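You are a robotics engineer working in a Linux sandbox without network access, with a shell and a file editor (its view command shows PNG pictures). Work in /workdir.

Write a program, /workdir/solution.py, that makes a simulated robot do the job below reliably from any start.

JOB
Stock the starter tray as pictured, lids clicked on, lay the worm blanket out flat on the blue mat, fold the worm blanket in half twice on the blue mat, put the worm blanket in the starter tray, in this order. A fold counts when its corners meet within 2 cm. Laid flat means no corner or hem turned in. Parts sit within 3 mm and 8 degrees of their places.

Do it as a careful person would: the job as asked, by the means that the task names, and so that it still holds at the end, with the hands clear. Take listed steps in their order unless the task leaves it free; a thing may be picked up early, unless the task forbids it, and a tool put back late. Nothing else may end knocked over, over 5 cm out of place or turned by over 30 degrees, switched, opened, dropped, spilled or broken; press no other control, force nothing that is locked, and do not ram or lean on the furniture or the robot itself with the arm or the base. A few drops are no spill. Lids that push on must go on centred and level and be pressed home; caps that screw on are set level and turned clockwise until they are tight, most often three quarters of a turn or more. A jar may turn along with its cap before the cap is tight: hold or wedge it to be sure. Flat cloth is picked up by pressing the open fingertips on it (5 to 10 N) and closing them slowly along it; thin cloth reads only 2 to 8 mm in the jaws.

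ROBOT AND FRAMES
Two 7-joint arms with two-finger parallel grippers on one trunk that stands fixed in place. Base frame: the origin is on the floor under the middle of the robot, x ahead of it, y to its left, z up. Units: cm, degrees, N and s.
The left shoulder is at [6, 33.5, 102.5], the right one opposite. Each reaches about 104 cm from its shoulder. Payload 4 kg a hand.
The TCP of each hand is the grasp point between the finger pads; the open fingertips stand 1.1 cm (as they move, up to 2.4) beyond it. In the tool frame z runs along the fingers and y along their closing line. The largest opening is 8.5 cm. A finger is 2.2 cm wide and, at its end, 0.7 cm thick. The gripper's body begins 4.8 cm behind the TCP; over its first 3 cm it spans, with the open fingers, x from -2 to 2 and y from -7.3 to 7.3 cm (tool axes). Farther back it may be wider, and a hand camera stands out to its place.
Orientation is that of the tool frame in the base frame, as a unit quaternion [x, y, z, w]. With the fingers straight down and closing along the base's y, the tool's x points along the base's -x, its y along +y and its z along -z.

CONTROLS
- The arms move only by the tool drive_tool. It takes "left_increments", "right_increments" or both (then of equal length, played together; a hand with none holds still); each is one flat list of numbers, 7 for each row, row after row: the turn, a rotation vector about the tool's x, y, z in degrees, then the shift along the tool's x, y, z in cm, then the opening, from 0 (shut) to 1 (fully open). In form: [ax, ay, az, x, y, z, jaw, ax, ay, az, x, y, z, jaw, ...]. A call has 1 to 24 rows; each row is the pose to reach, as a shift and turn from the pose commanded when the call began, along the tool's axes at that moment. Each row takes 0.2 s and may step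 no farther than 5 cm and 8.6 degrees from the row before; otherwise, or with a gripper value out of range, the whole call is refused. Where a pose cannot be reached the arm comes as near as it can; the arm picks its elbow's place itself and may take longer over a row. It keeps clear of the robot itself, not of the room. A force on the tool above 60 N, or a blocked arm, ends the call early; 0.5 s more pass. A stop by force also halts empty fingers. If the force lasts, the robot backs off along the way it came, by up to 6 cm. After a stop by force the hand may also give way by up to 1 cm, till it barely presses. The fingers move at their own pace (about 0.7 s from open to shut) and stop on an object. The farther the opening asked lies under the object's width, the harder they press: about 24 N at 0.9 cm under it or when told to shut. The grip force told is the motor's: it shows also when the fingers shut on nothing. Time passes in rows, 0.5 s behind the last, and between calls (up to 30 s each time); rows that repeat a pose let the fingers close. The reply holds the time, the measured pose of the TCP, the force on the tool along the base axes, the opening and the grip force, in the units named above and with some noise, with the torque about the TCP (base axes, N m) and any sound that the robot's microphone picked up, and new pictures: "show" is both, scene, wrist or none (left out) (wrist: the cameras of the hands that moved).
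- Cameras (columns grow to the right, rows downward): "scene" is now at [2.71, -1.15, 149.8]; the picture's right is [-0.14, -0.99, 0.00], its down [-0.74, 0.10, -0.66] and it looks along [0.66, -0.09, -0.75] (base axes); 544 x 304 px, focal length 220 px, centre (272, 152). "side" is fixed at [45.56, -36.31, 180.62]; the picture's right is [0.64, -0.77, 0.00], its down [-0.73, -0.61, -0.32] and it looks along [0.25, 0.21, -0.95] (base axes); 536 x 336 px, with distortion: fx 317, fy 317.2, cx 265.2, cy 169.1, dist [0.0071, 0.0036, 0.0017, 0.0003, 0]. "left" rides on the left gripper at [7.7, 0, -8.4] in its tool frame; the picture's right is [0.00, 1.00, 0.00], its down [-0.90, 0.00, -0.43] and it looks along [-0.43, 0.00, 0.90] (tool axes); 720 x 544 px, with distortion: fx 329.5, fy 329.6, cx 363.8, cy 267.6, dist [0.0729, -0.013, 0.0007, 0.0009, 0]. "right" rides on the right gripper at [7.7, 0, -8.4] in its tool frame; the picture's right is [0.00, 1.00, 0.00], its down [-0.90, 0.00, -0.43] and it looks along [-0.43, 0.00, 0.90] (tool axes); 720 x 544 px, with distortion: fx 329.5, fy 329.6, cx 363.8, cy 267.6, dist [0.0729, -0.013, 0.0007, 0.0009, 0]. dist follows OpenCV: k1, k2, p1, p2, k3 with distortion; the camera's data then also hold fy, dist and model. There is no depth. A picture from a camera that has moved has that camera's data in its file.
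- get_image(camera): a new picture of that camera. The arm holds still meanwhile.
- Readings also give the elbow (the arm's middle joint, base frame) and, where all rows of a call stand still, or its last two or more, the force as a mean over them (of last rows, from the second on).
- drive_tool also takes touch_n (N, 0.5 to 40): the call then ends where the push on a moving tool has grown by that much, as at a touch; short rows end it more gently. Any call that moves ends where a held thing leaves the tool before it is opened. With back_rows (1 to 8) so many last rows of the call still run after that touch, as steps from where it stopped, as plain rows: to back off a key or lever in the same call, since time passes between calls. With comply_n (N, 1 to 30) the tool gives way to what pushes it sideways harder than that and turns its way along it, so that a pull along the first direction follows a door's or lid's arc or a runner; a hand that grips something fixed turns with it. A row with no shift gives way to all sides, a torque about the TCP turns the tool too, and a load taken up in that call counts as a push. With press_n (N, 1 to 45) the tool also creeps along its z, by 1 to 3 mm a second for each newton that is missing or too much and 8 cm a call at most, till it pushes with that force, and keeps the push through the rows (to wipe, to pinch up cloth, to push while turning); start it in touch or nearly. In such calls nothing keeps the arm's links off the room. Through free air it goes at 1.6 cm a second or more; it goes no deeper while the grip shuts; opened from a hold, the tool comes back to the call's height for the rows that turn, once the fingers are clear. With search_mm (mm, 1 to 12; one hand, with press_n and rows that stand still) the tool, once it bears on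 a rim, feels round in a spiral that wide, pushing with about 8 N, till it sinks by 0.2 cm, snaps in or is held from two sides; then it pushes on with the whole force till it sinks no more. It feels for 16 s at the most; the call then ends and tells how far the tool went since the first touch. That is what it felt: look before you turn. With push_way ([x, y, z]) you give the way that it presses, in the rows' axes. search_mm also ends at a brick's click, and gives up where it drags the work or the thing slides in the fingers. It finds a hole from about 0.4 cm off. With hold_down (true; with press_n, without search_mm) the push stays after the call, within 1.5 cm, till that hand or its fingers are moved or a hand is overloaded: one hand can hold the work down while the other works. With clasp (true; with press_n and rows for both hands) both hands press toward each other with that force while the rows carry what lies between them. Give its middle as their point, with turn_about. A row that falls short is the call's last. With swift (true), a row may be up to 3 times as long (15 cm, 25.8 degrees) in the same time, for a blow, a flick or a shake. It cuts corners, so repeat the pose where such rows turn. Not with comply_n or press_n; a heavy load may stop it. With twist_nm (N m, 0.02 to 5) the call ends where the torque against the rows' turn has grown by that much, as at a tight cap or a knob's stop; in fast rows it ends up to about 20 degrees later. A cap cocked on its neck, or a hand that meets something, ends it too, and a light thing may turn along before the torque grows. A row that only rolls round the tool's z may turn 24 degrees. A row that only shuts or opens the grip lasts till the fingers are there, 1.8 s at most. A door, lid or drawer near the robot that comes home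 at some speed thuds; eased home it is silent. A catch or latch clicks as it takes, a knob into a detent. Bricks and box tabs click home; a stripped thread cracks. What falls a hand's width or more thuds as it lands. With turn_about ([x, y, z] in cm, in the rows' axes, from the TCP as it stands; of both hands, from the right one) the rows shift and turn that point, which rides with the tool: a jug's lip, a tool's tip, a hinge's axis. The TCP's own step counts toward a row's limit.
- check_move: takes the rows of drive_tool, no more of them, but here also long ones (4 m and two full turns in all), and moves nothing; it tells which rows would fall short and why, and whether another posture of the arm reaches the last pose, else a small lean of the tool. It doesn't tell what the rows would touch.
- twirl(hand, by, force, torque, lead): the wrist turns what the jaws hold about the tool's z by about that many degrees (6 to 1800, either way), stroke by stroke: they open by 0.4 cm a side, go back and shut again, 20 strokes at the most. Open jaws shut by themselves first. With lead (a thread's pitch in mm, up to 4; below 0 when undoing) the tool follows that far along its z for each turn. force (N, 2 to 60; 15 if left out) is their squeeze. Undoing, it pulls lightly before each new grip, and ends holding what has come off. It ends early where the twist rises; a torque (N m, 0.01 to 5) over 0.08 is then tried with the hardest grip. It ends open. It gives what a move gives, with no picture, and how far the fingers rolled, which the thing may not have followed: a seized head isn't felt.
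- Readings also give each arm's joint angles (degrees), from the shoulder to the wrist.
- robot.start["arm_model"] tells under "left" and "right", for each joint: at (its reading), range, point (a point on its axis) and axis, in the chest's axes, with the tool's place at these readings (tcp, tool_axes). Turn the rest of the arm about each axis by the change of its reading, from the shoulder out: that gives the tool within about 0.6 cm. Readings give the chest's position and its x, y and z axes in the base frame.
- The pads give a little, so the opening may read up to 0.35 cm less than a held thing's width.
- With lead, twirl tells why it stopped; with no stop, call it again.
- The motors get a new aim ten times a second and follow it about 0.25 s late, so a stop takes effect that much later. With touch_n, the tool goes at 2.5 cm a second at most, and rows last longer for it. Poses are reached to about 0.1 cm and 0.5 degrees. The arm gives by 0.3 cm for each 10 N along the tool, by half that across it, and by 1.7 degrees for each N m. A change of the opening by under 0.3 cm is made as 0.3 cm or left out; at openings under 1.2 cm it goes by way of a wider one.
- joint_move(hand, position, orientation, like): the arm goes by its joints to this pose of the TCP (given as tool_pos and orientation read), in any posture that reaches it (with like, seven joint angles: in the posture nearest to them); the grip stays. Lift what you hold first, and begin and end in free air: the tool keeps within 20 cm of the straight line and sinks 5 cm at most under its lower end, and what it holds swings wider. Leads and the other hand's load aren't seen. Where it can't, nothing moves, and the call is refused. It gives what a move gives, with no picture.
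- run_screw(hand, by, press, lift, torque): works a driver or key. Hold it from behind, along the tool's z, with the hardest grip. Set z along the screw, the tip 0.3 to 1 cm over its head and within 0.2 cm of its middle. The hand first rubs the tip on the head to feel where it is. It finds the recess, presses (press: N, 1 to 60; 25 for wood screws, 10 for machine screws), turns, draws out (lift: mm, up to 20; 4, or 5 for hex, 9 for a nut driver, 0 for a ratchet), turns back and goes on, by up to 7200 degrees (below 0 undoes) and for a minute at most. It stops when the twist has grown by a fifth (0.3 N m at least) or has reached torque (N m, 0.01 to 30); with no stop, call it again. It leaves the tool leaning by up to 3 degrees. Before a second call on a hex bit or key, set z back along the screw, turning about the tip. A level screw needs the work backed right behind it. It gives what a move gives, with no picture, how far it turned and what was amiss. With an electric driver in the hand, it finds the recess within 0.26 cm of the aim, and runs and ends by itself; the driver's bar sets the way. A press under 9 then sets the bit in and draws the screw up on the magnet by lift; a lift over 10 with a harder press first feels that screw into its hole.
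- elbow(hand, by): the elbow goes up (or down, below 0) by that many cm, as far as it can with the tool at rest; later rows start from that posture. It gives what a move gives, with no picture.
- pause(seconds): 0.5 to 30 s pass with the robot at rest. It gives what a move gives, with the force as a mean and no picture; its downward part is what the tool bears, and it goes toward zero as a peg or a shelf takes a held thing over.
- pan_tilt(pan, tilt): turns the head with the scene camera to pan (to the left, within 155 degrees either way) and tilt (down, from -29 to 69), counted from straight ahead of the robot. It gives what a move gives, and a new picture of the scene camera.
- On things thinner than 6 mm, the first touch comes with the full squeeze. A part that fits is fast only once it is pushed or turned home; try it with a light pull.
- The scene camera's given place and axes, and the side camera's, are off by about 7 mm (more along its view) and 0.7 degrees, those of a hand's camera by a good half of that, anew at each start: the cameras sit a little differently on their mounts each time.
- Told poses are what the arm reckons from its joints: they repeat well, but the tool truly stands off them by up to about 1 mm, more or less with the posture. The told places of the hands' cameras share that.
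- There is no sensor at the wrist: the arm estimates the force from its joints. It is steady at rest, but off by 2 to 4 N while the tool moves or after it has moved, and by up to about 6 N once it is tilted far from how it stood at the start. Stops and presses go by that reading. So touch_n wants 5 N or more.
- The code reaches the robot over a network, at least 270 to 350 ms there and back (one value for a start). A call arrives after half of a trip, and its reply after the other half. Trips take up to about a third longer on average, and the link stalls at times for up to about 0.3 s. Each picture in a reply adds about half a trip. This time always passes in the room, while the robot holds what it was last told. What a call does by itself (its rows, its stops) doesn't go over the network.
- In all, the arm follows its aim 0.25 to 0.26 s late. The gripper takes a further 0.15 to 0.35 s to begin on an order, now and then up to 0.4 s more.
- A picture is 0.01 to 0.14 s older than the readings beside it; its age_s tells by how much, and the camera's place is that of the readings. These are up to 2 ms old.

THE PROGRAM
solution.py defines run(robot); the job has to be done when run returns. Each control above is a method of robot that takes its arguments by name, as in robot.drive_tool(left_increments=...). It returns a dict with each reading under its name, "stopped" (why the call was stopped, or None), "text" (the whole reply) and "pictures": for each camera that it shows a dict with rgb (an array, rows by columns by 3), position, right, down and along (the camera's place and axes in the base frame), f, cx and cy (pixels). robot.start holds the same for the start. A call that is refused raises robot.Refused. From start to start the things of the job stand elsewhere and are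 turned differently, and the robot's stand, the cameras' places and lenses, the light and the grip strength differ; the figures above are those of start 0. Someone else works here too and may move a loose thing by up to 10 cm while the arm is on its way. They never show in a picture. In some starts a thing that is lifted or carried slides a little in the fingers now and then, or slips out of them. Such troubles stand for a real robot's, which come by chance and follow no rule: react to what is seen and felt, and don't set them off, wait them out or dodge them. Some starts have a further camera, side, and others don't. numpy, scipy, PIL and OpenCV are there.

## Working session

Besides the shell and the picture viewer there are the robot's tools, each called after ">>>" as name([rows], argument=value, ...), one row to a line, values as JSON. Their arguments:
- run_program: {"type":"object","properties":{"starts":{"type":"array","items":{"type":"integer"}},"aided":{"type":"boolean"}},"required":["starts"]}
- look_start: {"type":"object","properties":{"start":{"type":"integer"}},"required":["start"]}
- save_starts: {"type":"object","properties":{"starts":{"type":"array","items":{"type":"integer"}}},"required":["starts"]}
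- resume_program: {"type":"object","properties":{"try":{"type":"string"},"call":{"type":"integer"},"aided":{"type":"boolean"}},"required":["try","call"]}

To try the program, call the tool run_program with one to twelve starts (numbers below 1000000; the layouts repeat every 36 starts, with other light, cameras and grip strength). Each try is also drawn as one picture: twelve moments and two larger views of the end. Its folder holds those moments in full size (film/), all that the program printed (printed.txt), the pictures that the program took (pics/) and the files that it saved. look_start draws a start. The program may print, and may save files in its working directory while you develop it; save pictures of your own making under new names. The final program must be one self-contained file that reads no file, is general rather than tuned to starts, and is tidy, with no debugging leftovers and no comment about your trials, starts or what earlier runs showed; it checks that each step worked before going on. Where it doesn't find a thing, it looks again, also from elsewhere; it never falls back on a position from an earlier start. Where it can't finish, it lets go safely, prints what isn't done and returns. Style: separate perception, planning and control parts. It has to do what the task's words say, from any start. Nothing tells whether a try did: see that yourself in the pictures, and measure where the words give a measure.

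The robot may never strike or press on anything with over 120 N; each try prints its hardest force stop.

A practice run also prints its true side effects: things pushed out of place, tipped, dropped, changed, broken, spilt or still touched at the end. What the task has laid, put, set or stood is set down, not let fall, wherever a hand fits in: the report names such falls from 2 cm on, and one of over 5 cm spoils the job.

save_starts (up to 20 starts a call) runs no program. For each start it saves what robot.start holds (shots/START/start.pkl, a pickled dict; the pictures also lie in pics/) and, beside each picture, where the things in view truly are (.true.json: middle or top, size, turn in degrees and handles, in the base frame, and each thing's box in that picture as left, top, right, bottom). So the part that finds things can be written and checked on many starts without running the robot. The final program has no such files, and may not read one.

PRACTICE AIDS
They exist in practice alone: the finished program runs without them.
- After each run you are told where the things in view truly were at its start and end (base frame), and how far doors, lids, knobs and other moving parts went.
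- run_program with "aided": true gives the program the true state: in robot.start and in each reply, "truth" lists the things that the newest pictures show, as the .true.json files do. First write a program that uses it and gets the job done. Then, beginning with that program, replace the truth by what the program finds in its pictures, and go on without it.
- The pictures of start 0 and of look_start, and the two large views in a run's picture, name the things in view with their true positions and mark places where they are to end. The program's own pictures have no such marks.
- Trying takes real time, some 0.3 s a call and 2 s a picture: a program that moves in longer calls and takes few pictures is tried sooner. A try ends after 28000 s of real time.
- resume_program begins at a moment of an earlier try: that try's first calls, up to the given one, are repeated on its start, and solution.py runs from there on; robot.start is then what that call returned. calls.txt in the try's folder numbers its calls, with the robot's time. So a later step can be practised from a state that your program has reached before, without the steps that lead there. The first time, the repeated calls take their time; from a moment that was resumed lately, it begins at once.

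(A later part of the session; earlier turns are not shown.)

```bash
cd /workdir; cat src/45_plan_cloth.py src/50_control.py
```

```text
# ======================================================================== planning: the blanket

TOE = np.array([-1.1, 0, TIP])      # the edge of the leaning fingertips that touches first, in tool axes
LEAN = 20                           # of the fingers, wherever the reach allows it
FLAT_AHEAD = -2.2                   # of the flat blanket's middle from the mat's
WIPE_DEPTH = 1.35
UNROLL_DEPTH = 1.4
PACK_INSET = 0.9
TRAIL = 1.0
CREASE = {HALVED: 2, QUARTERED: 1}  # the side of the sheet that the last fold has made


def toe_axes(hand, toe, yaw, pitch, roll=0, level=True):
    """The tool axes nearest to yaw, pitch and roll that keep the toe in easy reach, and how far off they are.

    Roll points the fingers away from the robot. A level hand turns rather than rolls, so that both
    fingertips meet the mat; any other rolls rather than turns, so that what it holds is not twisted.
    """
    outward = wrap(radial(hand, toe) - yaw)
    give, tips = grid(np.arange(70), np.arange(66 - pitch)).reshape(-1, 2).T
    turns, rolls = max(abs(outward) - 100, 0) + give * level, give * (not level)
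    angles = np.stack([yaw + np.sign(outward) * turns, np.sign(outward) * (roll + rolls), -pitch - tips], axis=-1)
    axes = Rotation.from_euler("ZXY", angles, degrees=True).as_matrix() * [1, -1, -1]
    beyond = dist(toe - axes @ (TOE + WRIST_BACK * UP), SHOULDER[hand]) - EASY_REACH
    strain = np.sqrt(turns ** 2 + rolls ** 2 + 1.5 * tips ** 2) + 50 * np.maximum(beyond, 0)
    return axes[strain.argmin()], strain.min()


def toe_pose(hand, toe, yaw, pitch=LEAN, jaw=None, roll=0, level=True):
    """A hand that leans the other way is raised, so that the fingertips' front edge is at the toe's height."""
    axes = toe_axes(hand, toe, yaw, pitch, roll, level)[0]
    return toe - axes @ [TOE[0], 0, tip_length(jaw or 0)] + max(2 * TOE[0] * axes[2, 0], 0) * UP, axes, jaw


@dataclass
class Pinch:
    """The open fingertips are pressed on the blanket and closed, so that it rises between them."""
    hand: str
    kind: str               # what lies at place: "tip", "edge", "corner" or "middle" of the blanket
    place: np.ndarray
    inward: np.ndarray
    depth: float            # of the toe, from place along inward
    yaw: float
    pitch: float
    opening: float
    shift: float = -0.15    # of the hand along inward while the fingers close
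    roll: float = 0.0
    aside: float = 0.0      # of the toe, to the left of inward

    @property
    def toe(self):
        return self.place + self.depth * self.inward + self.aside * square(self.inward)

    def pose(self, z):
        return toe_pose(self.hand, xyz(self.toe, z), self.yaw, self.pitch, self.opening, self.roll)


@dataclass
class Site:
    """Where the fingers may go down."""
    mat: Mat
    obstacles: list
    misses: list            # places where a pinch has failed

    def cost(self, pinch):
        """How awkward a pinch is; infinite where it would come near other things."""
        ahead, left = self.mat.local(pinch.toe)
        if abs(ahead + 1.2) > self.mat.half[0] or left > self.mat.half[1] + 0.5:
            return np.inf
        if clearance(*pinch.pose(self.mat.z), self.obstacles) < 0.2:
            return np.inf
        strain = toe_axes(pinch.hand, xyz(pinch.toe, self.mat.z), pinch.yaw, pinch.pitch)[1]
        return (strain / 25) ** 2 + 8 * sum(dist(pinch.place, place) < 2.5 for place in self.misses)

    def best(self, options):
        """Of (pinch, cost of its own) options the best pinch, or None, and its whole cost."""
        costs = [self.cost(pinch) + cost for pinch, cost in options]
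        return (options[np.argmin(costs)][0], min(costs)) if np.isfinite(costs).any() else (None, np.inf)


def corner_pinches(hand, corner, clean=False):
    """The two ways to take a corner: facing into it, and out of it.

    At a clean corner the fingers stand beside the edges and push them up. Elsewhere they stand on the
    blanket, which takes only the top layer.
    """
    yaw, where = heading(corner.inward), (hand, "tip", corner.place, corner.inward)
    if clean:
        return [Pinch(*where, -0.2, yaw, -15, 4.4), Pinch(*where, 1.9, yaw + 180, LEAN, 4.4)]
    return [Pinch(*where, 2.8, yaw, LEAN, 4.6), Pinch(*where, 3.2, yaw + 180, LEAN, 4.6)]


def middle_pinches(hand, outline, cost):
    """Options for taking the top layer anywhere, with the cost of each place."""
    return [(Pinch(hand, "middle", place, way(yaw), 0, yaw, LEAN, 5.0), cost(place))
            for place in outline.inside() for yaw in [radial(hand, place)]]


def plan_first_pinch(outline, site, by_end):
    """An end of a heap is most likely a corner. Layers that cling together part best from inside."""
    ends = [(pinch, 3 * rank + (hand != HANDS[rank])) for rank, end in enumerate(outline.ends())
            for hand in HANDS for pinch in corner_pinches(hand, end)]
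    middles = middle_pinches("right", outline, lambda place: abs(outline.depth(place) - 4) + (7 if by_end else -30))
    return site.best(ends + middles)[0]


def plan_unfolding_pinch(hand, sheet, site):
    """The folded blanket has a corner of its own on top at the far left."""
    inside = sheet.corners[0].place + 3.5 * sheet.corners[0].inward
    return site.best(middle_pinches(hand, sheet.outline, lambda place: 2 * dist(place, inside)))[0]


def plan_tail_pinch(hand, tail, site):
    return site.best([(pinch, 0) for pinch in corner_pinches(hand, tail)])[0]


def plan_hems(hems, outline, site, last_body):
    """Ways to take these hems, the most promising first, each as (pinches, body).

    body is 1 if the blanket lies on the robot's side of the hem, else -1. A hem that hung free when
    the blanket was last spread is the cleaner one.
    """
    plans = []
    for a, b, doubt in hems:
        left, right = sorted((a, b), key=lambda corner: -corner.place @ way(80))
        body = int(np.sign(cross2(left.place - right.place, outline.centre - right.place)))
        best = {hand: site.best([(pinch, min(corner.flaw, 8) / 2)
                                 for pinch in corner_pinches(hand, corner, corner.flaw < 5)])
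                for hand, corner in zip(HANDS, (left, right))}
        cost = sum(cost for _, cost in best.values()) + doubt + max(LONG - dist(a.place, b.place), 0) / 2
        if abs(wrap(heading(left.place - right.place) - 80)) < 65 and cost < 45:
            plans.append((cost + 7 * (body == last_body), {hand: best[hand][0] for hand in HANDS}, body))
    return [plan[1:] for plan in sorted(plans, key=lambda plan: plan[0])]


@dataclass
class Stroke:
    """The shut fingertips are pressed on the blanket and moved; its top layer goes with them."""
    place: np.ndarray
    shift: np.ndarray


def plan_wipe(sheet, mat):
    """Strokes that draw the far or the near corners out, a little beyond their places on the mat."""
    ahead = way((mat.angle + sheet.angle) / 2)
    middle = mat.at(FLAT_AHEAD, mat.local(sheet.outline.centre)[1] / 2)
    signs = np.array([(1, 1), (-1, 1), (-1, -1), (1, -1)])
    axes = np.array([ahead, square(ahead)])
    needs = np.array([SHORT / 2 + 0.9, LONG / 2 + 0.8]) - (sheet.places - middle) @ axes.T * signs
    pair = max((0, 3), (1, 2), key=lambda pair: needs[pair, 0].sum())
    shifts = np.clip(needs, (0.6, 0), (4.5, 4)) * signs @ axes
    return {hand: Stroke(sheet.places[k] + WIPE_DEPTH * sheet.corners[k].inward, shifts[k]) for hand, k in zip(HANDS, pair)}


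def plan_unrolling(outline, place, dent):
    """A stroke for a dent in the outline: what is turned over is pushed out, what is turned under rolled out."""
    width, inward = min(np.linalg.norm(dent), 2.5), unit(dent)
    inside = unit(inward + unit(outline.centre - place))
    if outline.shadowed(place):
        return Stroke(place + (width + 0.9) * inside, -(1.5 * width + 1.3) * inward)
    return Stroke(place + (width + UNROLL_DEPTH) * inside, (2 * width + 1.2) * inward)


def plan_gathering(sheet, side):
    """Strokes that draw the far (1) or the near (-1) corners inward, which rolls out whatever lies under them."""
    corners = [sheet.corners[k] for k in ((0, 3) if side > 0 else (1, 2))]
    return {hand: Stroke(corner.place + 3.8 * corner.inward, 4.2 * corner.inward) for hand, corner in zip(HANDS, corners)}


def plan_dressing(sheet, size):
    """By how much the corners of a fold miss each other at the worst, and the stroke that mends it.

    An upper layer that falls short shows its hem. One that is too long shows in the length from the crease.
    """
    outline, lengths, crease = sheet.outline, sheet.lengths(), CREASE[size]
    out, opening = -sheet.outward[crease], (crease + 2) % 4
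    spread = max(lengths[opening] - size[opening % 2], 0)
    sides = {opening: (opening + 3) % 4, (opening + 1) % 4: (opening + 1) % 4}      # beside each open corner
    insets = {k: outline.setback(sheet.frame[k], -out, -sheet.outward[side]) for k, side in sides.items()}
    options = []
    for k, side in sides.items():
        corner, aside = sheet.frame[k], sheet.outward[side]
        short = outline.setback(corner, -aside, -out)
        inset = insets[k] if any(insets.values()) or spread < 1.2 or k == opening else spread
        pull = short * out + min(inset, spread + 0.8) * aside
        options.append((np.linalg.norm(pull),
                        Stroke(corner - (short + 1.1) * out - (inset + 1.1) * aside, pull + 0.1 * unit(pull))))
        long = 2 * (lengths[side] - size[side % 2]) * (short < 0.3)
        options.append((long - 0.3, Stroke(corner - (lengths[side] - 3) * out - 2.5 * aside, -min(long, 2.5) * out)))
    return max(options, key=lambda option: option[0])


def plan_first_fold(sheet):
    """Pinches at the middles of the long hems. The half that is laid under takes up a little more."""
    ahead = unit(sheet.far - sheet.near)
    far, near = (place + 0.25 * square(ahead) for place in (sheet.far, sheet.near))
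    return {"left": Pinch("left", "edge", far, -ahead, 2.0, heading(ahead), 28, 4.0),
            "right": Pinch("right", "edge", near, ahead, 1.3, heading(ahead), 22, 4.0)}


def plan_second_fold(sheet):
    """Pinches at the middles of the open hems, on the left, and of the first crease.

    At the hems the fingers lean back, and their front edge comes down on the upper layer.
    """
    across = unit(sheet.left - sheet.right)
    return {"left": Pinch("left", "edge", sheet.left, -across, -0.65, heading(-across), -12, 3.8),
            "right": Pinch("right", "edge", sheet.right, across, 1.3, heading(across), 28, 3.8)}


def plan_packet_pinches(sheet):
    """Pinches across the second crease at its two ends; the finger that stands on the packet stays put."""
    across = unit(sheet.frame[1] - sheet.frame[2])
    return {hand: Pinch(hand, "corner", corner, -square(across), 0.5, heading(-SIDE[hand] * across), 26, 3.6,
                        shift=1.5, roll=roll, aside=-SIDE[hand] * inset)
            for hand, corner, roll, inset in zip(HANDS, sheet.frame[1:3], (9, 14), (PACK_INSET, 1.4))}


def plan_strip(hand, mat, height):
    """Poses that hang the blanket from one hand, and paths that draw its lowest point out under the other."""
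    def pose(left, up, yaw, pitch):
        return toe_pose(hand, xyz(mat.at(-9.5, SIDE[hand] * left - 4), mat.z + up), -SIDE[hand] * yaw, pitch)

    watching = xyz(mat.at(-16, -SIDE[hand] * 14 - 4), mat.z + 30), hand_axes(0, 15), FULL_OPEN
    return [pose(-18, height + 19, 50, 40)], {
        hand: [pose(-16, height + 12, 50, 40), pose(3, height + 4, 70, 32), pose(22.5, height, 85, 25)],
        OTHER[hand]: [(None, None, None)] * 2 + [watching]}


@dataclass
class Bar:
    """The two toes with the blanket between them. The angle is that of the way from the right toe to the left."""
    middle: np.ndarray
    angle: float
    span: float

    @classmethod
    def between(cls, toes):
        across = (toes["left"] - toes["right"])[:2]
        return cls((toes["left"] + toes["right"]) / 2, heading(across), np.linalg.norm(across))

    def toe(self, hand):
        return self.middle + xyz(SIDE[hand] * self.span / 2 * way(self.angle), 0)

    def toward(self, other, share):
        return Bar(self.middle + share * (other.middle - self.middle),
                   self.angle + share * wrap(other.angle - self.angle), self.span + share * (other.span - self.span))


def bar_paths(bars, yaws, pitches):
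    """Poses that take both toes from the first bar through the others; the yaws count from the bar's angle."""
    steps = [a.toward(b, share) for a, b in zip(bars, bars[1:])
             for count in [int(max(dist(a.toe(hand), b.toe(hand)) for hand in HANDS) // 12) + 1]
             for share in np.arange(1, count + 1) / count]
    return {hand: [toe_pose(hand, bar.toe(hand), bar.angle + yaws[hand], pitch, level=False) for bar in steps]
            for hand, pitch in zip(HANDS, pitches)}


@dataclass
class Laying:
    """The blanket is lifted till it hangs free, then lowered while the hands draw it out."""
    lifting: list           # bars
    end: Bar                # on the surface, under the last place of the toes
    back: np.ndarray        # the way that the blanket trails
    course: tuple           # (way still to go, height) of the toes
    step: float
    pitches: tuple = (LEAN, LEAN)
    narrowing: float = 0.0  # of the bar on the last stretch

    @property
    def lowering(self):
        bars = [replace(self.end, middle=self.end.middle + xyz(ahead * self.back, up)) for ahead, up in self.course]
        return bars[:-1] + [replace(bars[-1], span=self.end.span - self.narrowing)]


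def plan_doubling(mat, held):
    """From the diagonal: lay the blanket down doubled, with the other two corners ahead."""
    return Laying([], Bar(xyz(mat.at(-15, -3.5), mat.z), mat.angle + 90, held.span), way(mat.angle),
                  ((25, 27), (25, 22), (5, 5), (0, 1.5)), 2.4)


def plan_spreading(mat, held, body, pitches):
    """From a long hem: lay the blanket out. The hands come down moving inward, so that the corners trail."""
    def bar(ahead, up):
        return Bar(xyz(mat.at(FLAT_AHEAD + ahead, 0), mat.z + up), mat.angle + 90, held.span)

    run = 30.5 if body > 0 else 29.0
    return Laying([bar(0, SHORT + 2.4)], bar(body * (SHORT / 2 - 0.2), 0), -body * way(mat.angle),
                  ((run, SHORT + 2.4), (run, SHORT - 1.5), (4, 3.5), (0.5 - TRAIL, 0.7 + 2 * TRAIL), (1.6 * TRAIL, 0.6)), 2.4, pitches, 3.4 * TRAIL)


def plan_first_laying(mat, held):
    """From the middle line: lay the two halves down together, the crease on the right."""
    top = Bar(xyz(held.middle, mat.z + 18.8), held.angle, held.span + 0.2)
    return Laying([top], Bar(xyz(mat.at(-2.7, -12), mat.z), mat.angle, top.span), way(mat.angle + 90),
                  ((21.3, 18.8), (21.3, 17.2), (15.3, 14.1), (3, 2.2), (0, 0.9)), 1.8)


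def plan_second_laying(mat, held):
    """From the middle line of the folded blanket: lay it down with the new crease toward the robot."""
    top = Bar(xyz(held.middle, mat.z + 13.9), held.angle, held.span + 0.2)
    end = Bar(xyz(mat.at(-11.5, mat.local(held.middle)[1]), mat.z), mat.angle + 90, top.span)
    return Laying([top], end, way(mat.angle),
                  ((20.4, 13.9), (20.4, 12.3), (17.4, 10.9), (8.4, 8.9), (2.5, 2.2), (0, 0.9)), 1.5, (28, 28))


def plan_packing(rings, held):
    """Carry the packet over the tray's wall and lay it down in the middle of the big bay."""
    middle, along, inward = tray_frame(rings)
    floor = min(ring[2] for ring in rings.values())

    def bar(place, up):
        return Bar(xyz(place, floor + up), heading(inward), held.span + 0.2)

    lifting = [bar(held.middle[:2] + 4 * along, 16), bar(middle + 32 * inward - 4 * along, 16)]
    return Laying(lifting, bar(middle + 16.5 * inward - 5.8 * along, 0), along,
                  ((13.7, 16), (13.7, 12.1), (10.7, 10.7), (6.7, 8.7), (2.5, 2.2), (0, 1.0)), 1.5, (28, 18))

# ======================================================================== control

MOST_ROWS = 24          # in one call


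class Trouble(Exception):
    """A step did not go as planned; it may be tried again."""


def rows_between(starts, goals, step, least_rows, most_turn=7.5):
    """Evenly spaced rows, each with a pose for every hand, from starts up to goals."""
    shifts = {hand: np.subtract(goals[hand][0], starts[hand][0]) for hand in goals}
    spins = {hand: Rotation.from_matrix(starts[hand][1].T @ goals[hand][1]).as_rotvec(degrees=True) for hand in goals}
    count = int(np.ceil(max(least_rows, *(np.linalg.norm(shift) / step for shift in shifts.values()),
                            *(np.linalg.norm(spin) / most_turn for spin in spins.values()))))
    return [{hand: (p + t * shifts[hand], axes @ Rotation.from_rotvec(t * spins[hand], degrees=True).as_matrix(),
                    jaw + t * (goals[hand][2] - jaw)) for hand, (p, axes, jaw) in starts.items()}
            for t in np.arange(1, count + 1) / count]


class Arms:
    """Straight-line moves and pictures. A pose is (TCP, tool axes, opening in cm); None keeps a value."""

    def __init__(self, robot):
        self.robot = robot
        self.state = robot.start
        self.jaw = {hand: min(FULL_OPEN, self.width(hand)) for hand in HANDS}
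        self.mount = {hand: np.zeros(6) for hand in HANDS}
        self.cast = {}
        self.snaps = 0

    def tcp(self, hand):
        return np.array(self.state[hand + "_tool_pos"], float)

    def axes(self, hand):
        return Rotation.from_quat(self.state[hand + "_orientation"]).as_matrix()

    def toe(self, hand):
        return self.tcp(hand) + self.axes(hand) @ TOE

    def yaw(self, hand):
        return heading(self.axes(hand)[:, 1]) + 90

    def width(self, hand):
        return self.state[hand + "_gripper_width"]

    def look(self, hand, close=False):
        """A close look may show nothing white, so it takes the colour cast of the camera's first picture."""
        picture = self.robot.get_image(camera=hand)["pictures"][hand]
        view = View(picture, self.mount[hand], self.cast.get(hand) if close else None)
        self.cast.setdefault(hand, view.cast)
        return view

    def unwind(self, hand):
        """Go to the resting pose by the joints, into the posture that all other moves start from."""
        orientation = Rotation.from_matrix(hand_axes(0, 15)).as_quat()
        self.state = self.robot.joint_move(hand=hand, position=list(REST[hand]), orientation=orientation.tolist(),
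                                           like=REST_JOINTS)

    def rest(self, *hands):
        away = [hand for hand in hands if dist(self.tcp(hand), REST[hand]) > 0.5 or self.jaw[hand] < FULL_OPEN]
        if away:
            self.move({hand: [(REST[hand], hand_axes(0, 15), FULL_OPEN)] for hand in away})

    def go(self, hand, tcp=None, axes=None, jaw=None, **options):
        return self.move({hand: [(tcp, axes, jaw)]}, **options)

    def move(self, paths, step=4.5, least_rows=1, hold=0, **options):
        """Take each hand through its poses, all in step. Returns why a guarded move stopped, or None."""
        rows = [self._poses(paths)]
        for goals in zip(*paths.values()):
            goals = {hand: [old if new is None else new for old, new in zip(rows[-1][hand], goal)]
                     for hand, goal in zip(paths, goals)}
            rows += rows_between(rows[-1], goals, step, least_rows)
        rows = rows[1:] + rows[-1:] * hold
        while rows:
            rows = rows_between(self._poses(paths), rows[0], 4.9, 1, 8.4) + rows[1:]
            stopped = self._drive(rows[:MOST_ROWS], options)
            if stopped:
                return stopped
            rows = rows[MOST_ROWS:]
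        return None

    def can_move(self, paths):
        """Whether the hands would reach all these poses."""
        rows = [dict(zip(paths, poses)) for poses in zip(*paths.values())]
        try:
            return "fall short" not in self.robot.check_move(**self._increments(rows))["text"]
        except self.robot.Refused:
            return False

    def grip(self, hands, jaw, **options):
        return self.move({hand: [(None, None, jaw)] for hand in hands}, **options)

    def shift(self, shifts, jaw=None, **options):
        return self.move({hand: [(self.tcp(hand) + shift, None, jaw)] for hand, shift in shifts.items()}, **options)

    def rise(self, hands, by, **options):
        return self.shift({hand: by * UP for hand in hands}, **options)

    def slide(self, shifts, force, jaw=None, **options):
        """Push straight down with that force, whatever the lean of the hands, while they shift over the surface."""
        down = unit(sum(self.axes(hand).T @ -UP for hand in shifts))
        return self.shift({hand: xyz(shift, 0) for hand, shift in shifts.items()}, jaw,
                          press_n=force, push_way=down.tolist(), **options)

    def press_down(self, hands, force, rows, **options):
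        return self.slide({hand: (0, 0) for hand in hands}, force, least_rows=rows, **options)

    def _poses(self, hands):
        return {hand: (self.tcp(hand), self.axes(hand), self.jaw[hand]) for hand in hands}

    def _increments(self, rows):
        return {hand + "_increments": [
            float(v) for p, axes, jaw in (row[hand] for row in rows)
            for v in (*Rotation.from_matrix(self.axes(hand).T @ axes).as_rotvec(degrees=True),
                      *(self.axes(hand).T @ (p - self.tcp(hand))), np.clip(jaw / FULL_OPEN, 0, 1))]
            for hand in rows[0]}

    def _drive(self, rows, options):
        try:
            self.state = self.robot.drive_tool(**self._increments(rows), **options)
        except self.robot.Refused as refusal:
            raise Trouble(f"a move was refused: {refusal}") from refusal
        self.jaw.update({hand: pose[2] for hand, pose in rows[-1].items()})
        self.snaps += "heard: snap" in self.state["text"]
        stopped = self.state["stopped"]
        if stopped and any(word in stopped for word in ("left the tool", "passed its limit", "blocked")):
            raise Trouble(stopped.split(";")[0])
        return stopped
```

```bash
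cd /workdir; cat src/70_blanket.py src/90_run.py
```

```text
# ======================================================================== the job: the blanket

PRESS = 9               # of the fingertips on the blanket
HOVER = 4.0             # height of the toes for a close look


class ClothHands:
    """Looking at the blanket, taking it and laying it down."""

    MAT_AREA = (45, 100, -25, 45)
    SURVEYS = {"left": (((63, 11, 109), 0, 15), ((56, 11, 116), 0, 25)),
               "right": (((62, 3, 106), 20, 20), ((56, 0, 114), 20, 28))}

    def __init__(self, arms, stocker):
        self.arms = arms
        self.stocker = stocker
        self.mat = None
        self.misses = []

    @property
    def finder(self):
        return BlanketFinder(self.mat, self.stocker.rings)

    @property
    def site(self):
        stocker = self.stocker
        return Site(self.mat, posts(stocker.rings, stocker.table) + stocker.seated_parts(), self.misses)

    def view_from(self, hand, tcp, yaw, pitch):
        self.arms.go(hand, tcp, hand_axes(yaw, pitch), FULL_OPEN)
        return self.arms.look(hand)

    def find_mat(self):
        """Find the mat with the right camera, and by its border the seat of the left one."""
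        views = {}
        for hand in reversed(HANDS):
            self.arms.rest(OTHER[hand])
            views[hand] = [self.view_from(hand, *spot) for spot in self.SURVEYS[hand]]
        for view in views["right"] + views["left"]:
            mat = find_mat(view, self.stocker.table + MAT_THICK, self.MAT_AREA)
            seated = mat and seat_on_mat(mat, views["right"], views["left"])
            if seated:
                self.mat, self.arms.mount["left"] = seated
                return
        raise Trouble("the blue mat was not found")

    def survey(self):
        """The outline on the mat, or None."""
        self.arms.rest("right")
        for spot in self.SURVEYS["left"]:
            outline = self.finder.outline(self.view_from("left", *spot))
            if outline:
                return outline
        return None

    def survey_bay(self):
        """The outline in the tray, or None."""
        self.arms.rest("left")
        middle, along, inward = tray_frame(self.stocker.rings)
        over = xyz(middle + 16 * inward - 7 * along, self.mat.z + 26)
        return self.finder.packet(self.view_from("right", over, 0, 15))

    def approach(self, pinches):
        return {hand: [pinch.pose(self.mat.z + up) for up in (14, HOVER)] for hand, pinch in pinches.items()}

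    def aim(self, pinches):
        """Hover over the places and correct each by a close look."""
        arms = self.arms
        arms.move(self.approach(pinches))
        for hand, pinch in pinches.items():
            if dist(arms.tcp(hand), pinch.pose(self.mat.z + HOVER)[0]) > 2:
                self.missed(pinch, "a place on the blanket is out of reach")
            if pinch.kind != "middle":
                sideways = [np.sign(pinch.aside) * square(pinch.inward)] * (pinch.kind == "corner")
                find = {"tip": self.finder.tip, "edge": self.finder.edge, "corner": self.finder.corner}[pinch.kind]
                place = find(arms.look(hand, close=True), pinch.place, pinch.inward, *sideways)
                if place is None:
                    self.missed(pinch, "the blanket is not where it was seen")
                pinch.place = place

    def missed(self, pinch, why):
        self.misses.append(pinch.place)
        raise Trouble(why)

    def touch_down(self, pinches):
        self.arms.move({hand: [pinch.pose(self.mat.z + up) for up in (2.5, 0.7)] for hand, pinch in pinches.items()},
                       step=1.2, touch_n=10)
        self.arms.press_down(pinches, PRESS, 8)

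    def close_on(self, pinches):
        """Close the fingers, which stand on the blanket, and lift it a little."""
        shifts = {hand: pinch.shift * pinch.inward for hand, pinch in pinches.items()}
        attempt(lambda: self.arms.slide(shifts, PRESS, jaw=0, least_rows=8, hold=3), 2)
        self.arms.rise(pinches, 0.9, hold=3)
        for hand, pinch in pinches.items():
            if not self.holds(hand):
                self.missed(pinch, "the fingers did not catch the blanket")
        self.misses.clear()

    def take(self, pinches):
        self.aim(pinches)
        self.touch_down(pinches)
        self.close_on(pinches)

    def holds(self, hand):
        return self.arms.jaw[hand] < 1 and self.arms.width(hand) > 0.08

    def check_held(self, hands):
        if not all(self.holds(hand) for hand in hands):
            raise Trouble("the blanket slipped out of the fingers")

    def let_go(self, hands, away=(0, 0)):
        self.arms.shift({hand: xyz(away, 0.6) for hand in hands}, jaw=3.4, least_rows=5, hold=1)
        self.arms.rise(hands, 11, step=2.5)

    def unpinch(self, hands):
        """Open the fingers while they press on the blanket, which draws out the ridge between them."""
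        self.arms.press_down(hands, PRESS - 1, 7)
        self.arms.press_down(hands, PRESS - 2, 8, jaw=4.6)
        self.arms.rise(hands, 11, step=2.5)

    def stroke(self, strokes):
        arms = self.arms
        arms.rest(*(hand for hand in HANDS if hand not in strokes))
        arms.move({hand: [toe_pose(hand, xyz(stroke.place, self.mat.z + up), radial(hand, stroke.place), 15, 0)
                          for up in (13, 3.2, 1.5)] for hand, stroke in strokes.items()}, hold=1)
        arms.press_down(strokes, PRESS - 1, 8)
        arms.slide({hand: stroke.shift for hand, stroke in strokes.items()}, PRESS - 2, step=0.45, hold=1)
        arms.move({hand: [(arms.tcp(hand) + up * UP, None, None) for up in (1.5, 11)] for hand in strokes}, step=3)

    def nearer_hand(self, place):
        return "left" if self.mat.local(place)[1] > -4 else "right"

    def held_bar(self):
        return Bar.between({hand: self.arms.toe(hand) for hand in HANDS})

    def held_yaws(self):
        return {hand: self.arms.yaw(hand) - self.held_bar().angle for hand in HANDS}

    def tauten(self, middle, longest, pitches=(LEAN, LEAN)):
        """Lift the blanket to middle and move the hands apart till it is taut between them."""
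        held, yaws = self.held_bar(), self.held_yaws()
        slack = Bar(middle, self.mat.angle + 90, min(held.span, longest - 3))
        self.arms.move(bar_paths([held, slack], yaws, pitches), step=3, hold=2)
        apart = {hand: xyz(SIDE[hand] * way(slack.angle), 0) for hand in HANDS}
        if self.arms.shift({hand: (longest - slack.span) / 2 * apart[hand] for hand in HANDS}, step=0.35, touch_n=6):
            self.arms.shift({hand: -0.3 * apart[hand] for hand in HANDS})
        self.check_held(HANDS)

    def lay(self, laying):
        yaws = self.held_yaws()
        lifting = [self.held_bar()] + laying.lifting + laying.lowering[:1]
        self.arms.move(bar_paths(lifting, yaws, laying.pitches), step=1.35 * laying.step, hold=4)
        self.check_held(HANDS)
        self.arms.move(bar_paths(laying.lowering, yaws, laying.pitches), step=laying.step)

    def bring_low(self, hands):
        """Bring what hangs in these hands down over the mat, each hand on its own side."""
        arms, z = self.arms, self.mat.z
        places = {hand: self.mat.at(-8, 10 * SIDE[hand] - 1) for hand in hands}
        high = max(z + 10, *(arms.toe(hand)[2] for hand in hands))
        arms.move({hand: [toe_pose(hand, xyz(place, up), -SIDE[hand] * 45, 25) for up in (high, z + 2.5)]
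                   for hand, place in places.items()}, step=3.5)

    def back_off(self):
        """After trouble: lay down what still hangs in the fingers, and take the hands away."""
        arms = self.arms
        for hand in HANDS:
            if not self.holds(hand) or arms.toe(hand)[2] < self.mat.z + 4:
                arms.grip([hand], max(arms.jaw[hand], 3.8), least_rows=3)
        holding = [hand for hand in HANDS if self.holds(hand)]
        for hand in HANDS:
            if hand not in holding:
                arms.go(hand, xyz(arms.tcp(hand), max(arms.tcp(hand)[2], self.mat.z + 15)), step=3)
                arms.rest(hand)
        if holding:
            self.bring_low(holding)
            self.let_go(holding)
            arms.rest(*holding)


class Folder(ClothHands):
    """Lays the blanket out, folds it and packs it."""

    STEPS = ("laying the blanket out flat", "the first fold", "the second fold", "putting the blanket in the tray")

    def __init__(self, arms, stocker):
        super().__init__(arms, stocker)
        self.done = 0           # steps that hold so far
        self.openings = 0       # in all
        self.spreads = 0        # since the last opening
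        self.doubled = False    # the blanket lies as an opening has left it
        self.body = 0           # as the blanket was last spread
        self.strokes = 0        # since then
        self.slacks = []        # before each wipe in the present series
        self.effort = 0         # smoothing strokes in all

    # ---- laying out

    def show_tail(self, hand):
        """Let the blanket hang from one hand and trail over the mat.

        Returns its lowest point, and about how far that is from the fingers along the cloth.
        """
        arms, free = self.arms, OTHER[hand]
        for height in (28, 14):
            arms.rest(free)
            lifting, drawing = plan_strip(hand, self.mat, height)
            arms.move({hand: [(arms.tcp(hand) + 12 * UP, None, None)] + lifting}, step=4, hold=2)
            self.check_held([hand])
            arms.move(drawing, step=2.5)
            strip = self.finder.outline(arms.look(free))
            if strip:
                tail = strip.outermost(self.mat.angle + 90 * SIDE[free])
                trail = SIDE[hand] * (arms.toe(hand)[1] - tail.place[1])
                if trail > 14:
                    return tail, height + trail - 7
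        raise Trouble("the blanket's lowest point was not found")

    def take_tail(self, hand):
        """Take the lowest point of what hangs from the other hand. Returns how far the two holds are apart."""
        def step():
            tail, length = self.show_tail(OTHER[hand])
            pinch = plan_tail_pinch(hand, tail, self.site)
            if pinch is None:
                raise Trouble("the blanket's lowest point lies too near other things")
            self.take({hand: pinch})
            return length

        def recover():
            self.let_go([hand])
            self.check_held([OTHER[hand]])

        return attempt(step, 2, recover)

    def take_diagonal(self, pinch):
        """Pass the blanket from hand to hand by its lowest point, till it is taut between opposite corners."""
        hand = pinch.hand
        self.arms.rest(OTHER[hand])
        self.take({hand: pinch})
        for needed in (39.3, 39.3, 38.5, 37):
            if self.take_tail(OTHER[hand]) > needed - 2:
                self.tauten(xyz(self.mat.at(-6, -3), self.mat.z + 22), 40.5)
                if self.held_bar().span > needed:
                    return
            self.bring_low(HANDS)
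            self.let_go([hand])
            hand = OTHER[hand]
        raise Trouble("two opposite corners were not found")

    def open_up(self, pinch):
        """Hang the blanket by its diagonal and lay it down doubled, which shows the other two corners."""
        self.openings += 1
        self.spreads, self.doubled, self.body, self.effort = 0, False, 0, 0
        if pinch is None:
            raise Trouble("the blanket lies where the fingers cannot take it")
        self.take_diagonal(pinch)
        self.lay(plan_doubling(self.mat, self.held_bar()))
        self.let_go(HANDS)
        self.doubled = True

    def spread(self, pinches, body):
        """Lift the blanket by a long hem and lay it out."""
        self.spreads += 1
        self.take(pinches)
        self.doubled, self.body, self.strokes, self.slacks = False, body, 0, []
        pitches = [pinches[hand].pitch for hand in HANDS]
        self.tauten(xyz(self.mat.at(-2, -1), self.mat.z + 18), LONG - 1.5, pitches)
        self.lay(plan_spreading(self.mat, self.held_bar(), body, pitches))
        self.unpinch(HANDS)

    def smooth(self, sheet, tolerance):
        """Wipe the slack out of the blanket while that helps; then mend what is turned in."""
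        slack = sheet.slack(FLAT) + 30 * max(0.985 - sheet.outline.cover, 0)
        place, dent = max(sheet.notches(), key=lambda notch: np.linalg.norm(notch[1]))
        dented = np.linalg.norm(dent) > 0.8 * tolerance
        stalled = len(self.slacks) > 1 and slack > self.slacks[-2] - 0.4
        self.strokes, self.effort = self.strokes + 1, self.effort + 1
        if self.slacks and dented and (stalled or slack < tolerance):
            self.slacks = []
            self.stroke({self.nearer_hand(place): plan_unrolling(sheet.outline, place, dent)})
        elif stalled:
            self.slacks, self.body = [], -self.body
            self.stroke(plan_gathering(sheet, -self.body))
        else:
            self.slacks.append(slack)
            self.stroke(plan_wipe(sheet, self.mat))

    def on_mat(self, sheet):
        return abs(sheet.angle) < 15 and self.mat.margin(sheet.places).min() > 0

    def choose_hem(self, outline):
        """The best way to take a long hem that the arms can reach, or None."""
        hems = outline.outer_hems() if outline.cover > np.interp(self.spreads, (1, 4, 6), (0.6, 0.8, 0.97)) else []
        if self.doubled and self.spreads < 2 and not hems:
            hems = outline.upper_hems()
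        plans = plan_hems(hems, outline, self.site, self.body)[:3]
        return next((plan for plan in plans if self.arms.can_move(self.approach(plan[0]))), None)

    def lay_flat(self):
        """Open the blanket up, spread it and smooth it, each as often as it takes."""
        while self.openings < 12:
            outline = self.survey()
            if outline is None:
                self.open_up(self.pinch_in_tray())
                continue
            sheet, tolerance = Sheet(outline), np.interp(self.effort, (6, 24), (0.75, 1.4))
            misfit = sheet.misfit(FLAT)
            if misfit < tolerance and outline.cover > 1 - 0.03 * tolerance and self.on_mat(sheet):
                return
            if self.body and self.strokes < 10 and misfit < (3.5 if self.spreads < 2 else 6.5):
                self.smooth(sheet, tolerance)
                continue
            hem = self.choose_hem(outline) if self.spreads < 8 else None
            if hem:
                self.spread(*hem)
            elif min(sheet.misfit(HALVED), sheet.misfit(QUARTERED)) < 3.5 and not self.doubled:
                self.open_up(plan_unfolding_pinch("left", sheet, self.site))
            else:
                self.open_up(plan_first_pinch(outline, self.site, self.openings % 3 < 2))
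        raise Trouble("the blanket would not lie flat")

    def pinch_in_tray(self):
        outline = self.survey_bay()
        if outline is None:
            raise Trouble("the blanket was not found")
        return plan_unfolding_pinch("right", Sheet(outline), self.site)

    # ---- folding and packing

    def expect(self, outline, size, slack):
        """The blanket as the steps so far should have left it; otherwise they have to be done again."""
        if outline is None or Sheet(outline).misfit(size) > slack:
            self.begin_anew("the blanket does not lie as it should")
        return Sheet(outline)

    def begin_anew(self, why):
        self.done, self.body = 0, 0
        raise Trouble(why)

    def dress(self, survey, size, tolerance):
        """Draw the upper layer of a fold onto the lower one till their corners meet. Returns the sheet."""
        for strokes in range(7):
            sheet = self.expect(survey(), size, 4.5)
            gap, stroke = plan_dressing(sheet, size)
            if gap < np.interp(strokes, (2, 6), (tolerance, 1.7)):
                return self.expect(sheet.outline, size, 2.5)
            self.stroke({self.nearer_hand(stroke.place): stroke})
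        self.begin_anew("the corners of the fold would not meet")

    def fold_across(self):
        """Lift the blanket by its middle line, so that the halves hang together, and lay it down."""
        pinches = plan_first_fold(self.expect(self.survey(), FLAT, 1.8))
        self.arms.go("left", xyz(self.mat.at(0.5, 4.5), self.mat.z + 28), hand_axes(0, 28))
        self.take(pinches)
        laying = plan_first_laying(self.mat, self.held_bar())
        self.lay(laying)
        self.let_go(HANDS, -1.2 * laying.back)

    def take_both_hems(self, pinch):
        """Draw the upper hem back, rock the fingertips onto the lower layer and pinch that; it bears the upper."""
        arms, hand = self.arms, pinch.hand
        self.aim({hand: pinch})
        self.touch_down({hand: pinch})
        arms.slide({hand: 1.7 * pinch.inward}, PRESS - 2, step=0.35)
        lower = self.finder.edge(arms.look(hand, close=True), pinch.place + pinch.inward, pinch.inward)
        footing = 1.0 if lower is None else (arms.toe(hand)[:2] - lower) @ pinch.inward
        if footing < 0.6:
            arms.slide({hand: min(0.9 - footing, 1.4) * pinch.inward}, PRESS - 2, step=0.35)
        toe = arms.toe(hand) + 2 * TOE[0] * -arms.axes(hand)[2, 0] * UP
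        arms.move({hand: [toe_pose(hand, toe, pinch.yaw, pitch) for pitch in (0, 12, 24)]}, least_rows=3,
                  press_n=PRESS, push_way=(arms.axes(hand).T @ -UP).tolist())
        self.close_on({hand: pinch})
        arms.rise([hand], 1.3, hold=1)
        if self.finder.breadth(arms.look(hand, close=True), pinch.place, pinch.inward) > SHORT - 0.5:
            arms.rise([hand], -1.8)
            self.unpinch([hand])
            raise Trouble("the lower layer was not caught")

    def fold_again(self):
        """The same for the folded blanket, the other way across."""
        pinches = plan_second_fold(self.dress(self.survey, HALVED, 0.7))
        self.take_both_hems(pinches["left"])
        self.take({"right": pinches["right"]})
        laying = plan_second_laying(self.mat, self.held_bar())
        self.lay(laying)
        self.let_go(HANDS, -1.2 * laying.back)

    def pack(self):
        self.arms.rest("left")
        self.stocker.follow_tray()
        self.take(plan_packet_pinches(self.dress(self.survey, QUARTERED, 1.1)))
        laying = plan_packing(self.stocker.rings, self.held_bar())
        self.lay(laying)
        self.let_go(HANDS, -0.8 * laying.back)
        self.dress(self.survey_bay, QUARTERED, 1.2)

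    def work(self):
        def remaining_steps():
            for step in (self.lay_flat, self.fold_across, self.fold_again, self.pack)[self.done:]:
                step()
                self.done += 1

        attempt(self.find_mat, 2)
        attempt(remaining_steps, 14, lambda: attempt(self.back_off, 3))

# ======================================================================== the whole job


def run(robot):
    arms = Arms(robot)
    stocker = Stocker(arms)
    folder = Folder(arms, stocker)
    try:
        for hand in HANDS:
            arms.unwind(hand)
        stocker.stock()
        folder.work()
        arms.rest(*HANDS)
    except Trouble:
        missing = [f"the {colour} {shape.name}" for colour in KIT for shape in KIT[colour][stocker.filled[colour]:]]
        print("not done:", ", ".join(missing + list(Folder.STEPS[folder.done:])))
    else:
        print("done")
```

```bash
cd /workdir; cat src/20_parts.py src/40_plan.py
```

```text
# ======================================================================== perception: round parts

ANGLES = np.linspace(0, 2 * np.pi, 48, endpoint=False)
CIRCLE = np.stack([np.cos(ANGLES), np.sin(ANGLES), 0 * ANGLES], axis=-1)
TANGENT = np.cross(UP, CIRCLE)


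@dataclass(frozen=True)
class Shape:
    """A round thing. Radii and heights count from the middle of its foot."""
    name: str
    radius: float
    height: float
    faces: tuple    # (r0, z0, r1, z1, paint) going up the outside; paint None is the thing's own colour
    rims: tuple     # (r, z) of edges that show from above, unless a higher one hides them
    bands: tuple    # (r, z) of edges that show on the side facing the camera


RING = Shape("ring", 2.26, 1.35, ((2.2, 1.35, 1.94, 1.35, None),), ((2.26, 1.35), (1.88, 1.35)), ())
JAR = Shape("jar", 1.8, 5.5,
            ((1.8, 0.3, 1.8, 1.4, "white"), (1.8, 1.85, 1.8, 3.5, None), (1.8, 3.9, 1.8, 4.5, "white"),
             (1.55, 4.7, 1.55, 5.4, "white"), (1.4, 5.5, 0.3, 5.5, "white")),
            ((1.42, 5.47), (1.78, 4.52)), ((1.8, 1.68), (1.8, 3.68)))
BOTTLE = Shape("bottle", 1.8, 8.5,
               ((1.8, 1.9, 1.8, 3.6, None), (1.8, 4.1, 1.8, 5.9, "brown"), (1.7, 6.2, 1.0, 7.2, "brown")),
               ((0.75, 8.5), (1.8, 6.0)), ((1.81, 1.75), (1.81, 3.85)))
LID = Shape("lid", 1.95, 1.4, ((1.95, 0.3, 1.95, 1.3, None), (1.8, 1.35, 0.3, 1.35, None)),
            ((1.92, 1.33),), ((1.95, 0.05),))
CAP = Shape("cap", 1.25, 1.6, ((1.25, 0.3, 1.25, 1.5, None), (1.1, 1.55, 0.2, 1.55, None)),
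            ((1.22, 1.52),), ((1.25, 0.05),))

# Each ring takes the container of its own colour, and that takes its matching lid.
KIT = {"green": (JAR, LID), "blue": (JAR, LID), "red": (JAR, LID), "yellow": (BOTTLE, CAP)}
LID_DEPTH = 0.9         # by which a lid that is home overlaps its container
TRAY_FLOOR = 0.35       # above the table
TRAY_WALL = 3.0
RING_PITCH = 5.1


def outline(view, shape, feet, axes=np.eye(3), every=1):
    """Edge points of a shape standing at each of feet, their picture normals, and which of them show."""
    feet = np.asarray(feet, float)[..., None, :]
    spokes, tangents = CIRCLE[::every] @ axes.T, TANGENT[::every] @ axes.T
    points, normals, shown = [], [], []
    for r, z in shape.rims + shape.bands:
        p = feet + r * spokes + z * axes[:, 2]
        step = view.project(p + 0.05 * tangents) - view.project(p)
        sight = unit(view.place - p)
        clear = ((sight * spokes).sum(axis=-1) > 0.12) | ((r, z) in shape.rims)
        for wide, high in shape.rims:
            if high > z:
                passing = p + sight * ((high - z) / (sight @ axes[:, 2]))[..., None]
                clear &= dist(passing, feet + high * axes[:, 2]) > wide + 0.08
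        points.append(p)
        normals.append(unit(step[..., ::-1] * [1, -1]))
        shown.append(clear)
    return np.concatenate(points, -2), np.concatenate(normals, -2), np.concatenate(shown, -1)


def edge_score(view, shape, feet, axes=np.eye(3), every=1):
    """How well the picture's edges follow the shape's, from 0 to 1."""
    points, normals, shown = outline(view, shape, feet, axes, every)
    contrast = view.contrast(view.project(points), normals)
    return (contrast / (contrast + 0.06) * shown).sum(axis=-1) / shown.sum(axis=-1)


def paint_score(view, shape, colour, feet, axes=np.eye(3)):
    """How well the picture's colours agree with the shape's, from 0 to 1."""
    feet = np.asarray(feet, float)[..., None, :]
    spokes = CIRCLE[::3] @ axes.T
    sums = {}
    for r0, z0, r1, z1, paint in shape.faces:
        normal = unit((z1 - z0) * spokes + (r0 - r1) * axes[:, 2])
        for t in (0.15, 0.85):
            p = feet + (r0 + t * (r1 - r0)) * spokes + (z0 + t * (z1 - z0)) * axes[:, 2]
            weight = np.maximum((unit(view.place - p) * normal).sum(axis=-1), 0)
            like = view.sample(view.paint(paint or colour), view.project(p))
            hit, total = sums.get(paint, (0, 0))
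            sums[paint] = hit + (like * weight).sum(axis=-1), total + weight.sum(axis=-1)
    return np.prod([hit / (total + 0.3) for hit, total in sums.values()], axis=0)


def match(view, shape, colour, feet, axes=np.eye(3)):
    return paint_score(view, shape, colour, feet, axes) * edge_score(view, shape, feet, axes, every=2)


def box(centre, reach, step):
    """Grid points round centre; reach gives the half extent along each axis."""
    spans = [np.arange(-r, r + 1e-6, step) for r in reach]
    return np.asarray(centre, float) + np.array(list(product(*spans)))


def best_of(score, places):
    values = score(places)
    return places[values.argmax()], values.max()


def sweep(view, shape, colour, z, region):
    """Best match anywhere in region (x0, x1, y0, y1) for a shape with its foot at z: (foot, score)."""
    feet = xyz(grid(np.arange(*region[:2], 0.25), np.arange(*region[2:], 0.25)).reshape(-1, 2), z)
    r0, z0, r1, z1, _ = next(face for face in shape.faces if face[4] is None)
    toward = unit(xyz(view.place - feet, 0))
    probe = view.project(feet + (r0 + r1) / 2 * toward + (z0 + z1) / 2 * UP)
    feet = feet[view.sample(view.paint(colour), probe) > 0.4]
    if not len(feet):
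        return None, 0.0
    values = np.concatenate([match(view, shape, colour, part) for part in np.array_split(feet, len(feet) // 3000 + 1)])
    return best_of(lambda p: match(view, shape, colour, p), box(feet[values.argmax()], (0.3, 0.3, 0), 0.1))


def edge_marks(view, shape, foot, axes=np.eye(3), span=2.2):
    """Picture edges near the shape's: (points from the foot in its axes, pixels found, normals, share found)."""
    points, normals, shown = outline(view, shape, foot, axes)
    pixels, strength = view.edges(view.project(points[shown]), normals[shown], span)
    good = strength > 0.025
    return (points[shown][good] - foot) @ axes, pixels[good], normals[shown][good], good.mean()


def misfit(view, marks, foot, axes=np.eye(3)):
    points, pixels, normals, _ = marks
    return ((view.project(foot + points @ axes.T) - pixels) * normals).sum(axis=-1)


def pin_down(view, shape, guess, reach=1.0):
    """Exact foot of an upright shape near guess, at the same height, and the share of its edges seen."""
    foot, _ = best_of(lambda p: edge_score(view, shape, p, every=2), box(guess, (reach, reach, 0), 0.07))
    for span in (2.6, 2.0):
        marks = edge_marks(view, shape, foot, span=span)
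        if marks[3] < 0.3:
            return foot, 0.0
        fit = least_squares(lambda p: misfit(view, marks, xyz(p, foot[2])), foot[:2], loss="soft_l1", f_scale=0.4)
        foot = xyz(fit.x, foot[2])
    return foot, marks[3] * np.mean(np.abs(fit.fun) < 1.0)


def sag(view, shape, foot):
    """The foot of a held part, which may have slid down between the fingers."""
    feet = foot + np.arange(-1.3, 0.25, 0.05)[:, None] * UP
    return best_of(lambda p: edge_score(view, shape, p) - 0.02 * dist(p, foot), feet)[0]


def refit(old, seen):
    """All of old, moved as a whole onto the three or more of them that were seen again; None if they disagree."""
    for names in [tuple(seen)] * (len(seen) > 3) + list(combinations(seen, 3)):
        a, b = (np.array([places[name] for name in names]) for places in (old, seen))
        da, db = a - a.mean(axis=0), b - b.mean(axis=0)
        spin = turn(UP, np.degrees(np.arctan2(cross2(da, db).sum(), (da * db).sum())))
        if dist(da @ spin.T, db).max() < 0.4:
            return {name: b.mean(axis=0) + spin @ (place - a.mean(axis=0)) for name, place in old.items()}
    return None


def find_rings(view, z, region):
    """Feet of the four rings, by colour; None unless they stand in an even row."""
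    rings = {}
    for colour in KIT:
        rings[colour], score = sweep(view, RING, colour, z, region)
        if score < 0.2:
            return None
    gaps = sorted(dist(a, b) for a, b in combinations(rings.values(), 2))
    return rings if np.allclose(gaps, RING_PITCH * np.array([1, 1, 1, 2, 2, 3]), rtol=0.1) else None


def tray_frame(rings):
    """Middle of the row of rings, the way along the row and the way from it into the big bay."""
    feet = np.array(list(rings.values()))[:, :2]
    middle = feet.mean(axis=0)
    along = np.linalg.svd(feet - middle)[2][0]
    along = along * np.sign(along[0])
    return middle, along, square(along)


def tray_corners(rings):
    middle, along, inward = tray_frame(rings)
    return middle + np.array([(-10.75, -3.2), (10.75, -3.2), (10.75, 29.8), (-10.75, 29.8)]) @ [along, inward]


def seat_camera(views, rings):
    """From pictures of the empty rings taken from several sides: the camera's seat and the rings' feet."""
    start = np.array(list(rings.values()))
    seen = []
    for view, (i, colour) in product(views, enumerate(rings)):
        def score(p):
            return match(view, RING, colour, p)
        foot, _ = best_of(score, box(start[i], (1.8, 1.8, 0), 0.15))
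        ray = unit(foot + RING.height * UP - view.place)
        foot, quality = best_of(score, np.concatenate([box(foot + k * ray, (0.12, 0.12, 0), 0.06)
                                                       for k in np.arange(-2, 2.1, 0.25)]))
        if quality > 0.35:
            seen.append((view, i, edge_marks(view, RING, foot)))
    if len({id(view) for view, _, _ in seen}) < 3:
        return None

    def residuals(x):
        for view in views:
            view.remount(x[:6])
        feet = xyz(x[7:].reshape(-1, 2), x[6])
        return np.concatenate([misfit(view, marks, feet[i]) for view, i, marks in seen] + [2 * x[:6]])

    fit = least_squares(residuals, np.r_[np.zeros(6), start[0, 2], start[:, :2].ravel()], loss="soft_l1", f_scale=0.4)
    if np.median(np.abs(fit.fun)) > 0.45:
        return None
    return fit.x[:6], dict(zip(rings, xyz(fit.x[7:].reshape(-1, 2), fit.x[6])))

# ======================================================================== planning: the arms

SHOULDER = {"left": np.array([6, 33.5, 102.5]), "right": np.array([6, -33.5, 102.5])}
WRIST_BACK = 31.0       # from the TCP to the middle of the wrist
EASY_REACH = 70.0       # from the shoulder to the middle of the wrist
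FULL_OPEN = 8.5
TIP = 2.4               # shut fingertips beyond the TCP
REST = {"left": (52, 32, 104), "right": (52, -22, 104)}
REST_JOINTS = [0, 15, 0, 95, 0, 55, 0]


def hand_axes(yaw, pitch):
    """Tool axes with the fingers down, leaning by pitch toward the heading yaw, the camera on that side."""
    return Rotation.from_euler("ZYX", [yaw, -pitch, 180], degrees=True).as_matrix()


def tip_length(opening):
    """How far the fingertips stand beyond the TCP."""
    return np.interp(opening, [0, 2, 4, 5, 6, 7, 8.5], [2.4, 2.38, 2.2, 2.03, 1.82, 1.55, 1.1])


def radial(hand, p):
    return heading(np.asarray(p)[:2] - SHOULDER[hand][:2])


def stretch(hand, tcp, axes):
    return dist(tcp - WRIST_BACK * axes[:, 2], SHOULDER[hand])


def least_pitch(hand, tcp, yaw, at_least):
    """The most upright lean at this heading with which the hand reaches tcp easily."""
    for pitch in range(at_least, 61):
        if stretch(hand, tcp, hand_axes(yaw, pitch)) <= EASY_REACH:
            break
    return pitch


def clearance(tcp, axes, opening, obstacles):
    """Room between the fingers, with their linkage, and obstacles given as (foot, radius, height)."""
    sections = ((0, 0.7, 1.1), (1.5, 1.1, 1.1), (3, 1.5, 1.3), (4.5, 2.4, 1.4), (6, 3.2, 1.8), (7.5, 3.4, 2.0))
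    hull = tcp + np.array([(x, side * y, tip_length(opening) - back)
                           for back, thick, half in sections for x in (-half, 0, half)
                           for y in (opening / 2, opening / 2 + thick) for side in (1, -1)]) @ axes.T
    return min(np.maximum(dist(hull[:, :2], p[:2]) - r, hull[:, 2] - p[2] - h).min() for p, r, h in obstacles)


# ======================================================================== planning: the kit

@dataclass
class Grip:
    yaw: float
    pitch: float
    offset: np.ndarray      # TCP from the part's foot, for yaw 0
    opening: float

    @property
    def axes(self):
        return hand_axes(self.yaw, self.pitch)

    def tcp(self, foot):
        return foot + turn(UP, self.yaw) @ self.offset


def posts(rings, table):
    """The tray's walls as a row of thin obstacles."""
    corners = tray_corners(rings)
    return [(xyz(p, table), 0.2, TRAY_WALL)
            for a, b in zip(corners, np.roll(corners, 1, axis=0)) for p in np.linspace(a, b, 30)]


def seat_height(colour, level):
    """Height of a seated part's foot over its ring's; level 0 is the container, level 1 its lid."""
    return level * (KIT[colour][0].height - LID_DEPTH)


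def plan_grip(shape, foot, ring, obstacles):
    """A grip that keeps clear of the obstacles and still reaches the ring with the part upright."""
    pitch = least_pitch("right", ring + 15 * UP, 0, 15)
    lowest = {JAR: 2.9, BOTTLE: 3.9}.get(shape, 0.3)
    tips = np.array([0.25, 0, lowest + 1.1 * np.sin(np.radians(pitch))])
    offset = tips - tip_length(2 * shape.radius) * hand_axes(0, pitch)[:, 2]
    opening = 2 * shape.radius + 1.4

    def merit(grip):
        room = min(clearance(grip.tcp(foot), grip.axes, opening, obstacles), 1.2)
        too_far = max(stretch("right", grip.tcp(foot) + 8 * UP, grip.axes) - EASY_REACH, 0)
        return room - too_far - 0.003 * abs(grip.yaw - radial("right", foot))

    return max((Grip(yaw, pitch, offset, opening) for yaw in range(-90, 101, 5)), key=merit)


def carry_height(a, b, obstacles):
    """Height at which a foot carried from a to b passes over the obstacles."""
    path = np.linspace(a[:2], b[:2], 40)
    tops = [p[2] + h for p, r, h in obstacles if dist(path, p[:2]).min() < r + 4.0]
    return max(tops + [a[2], b[2]]) + 1.2
```

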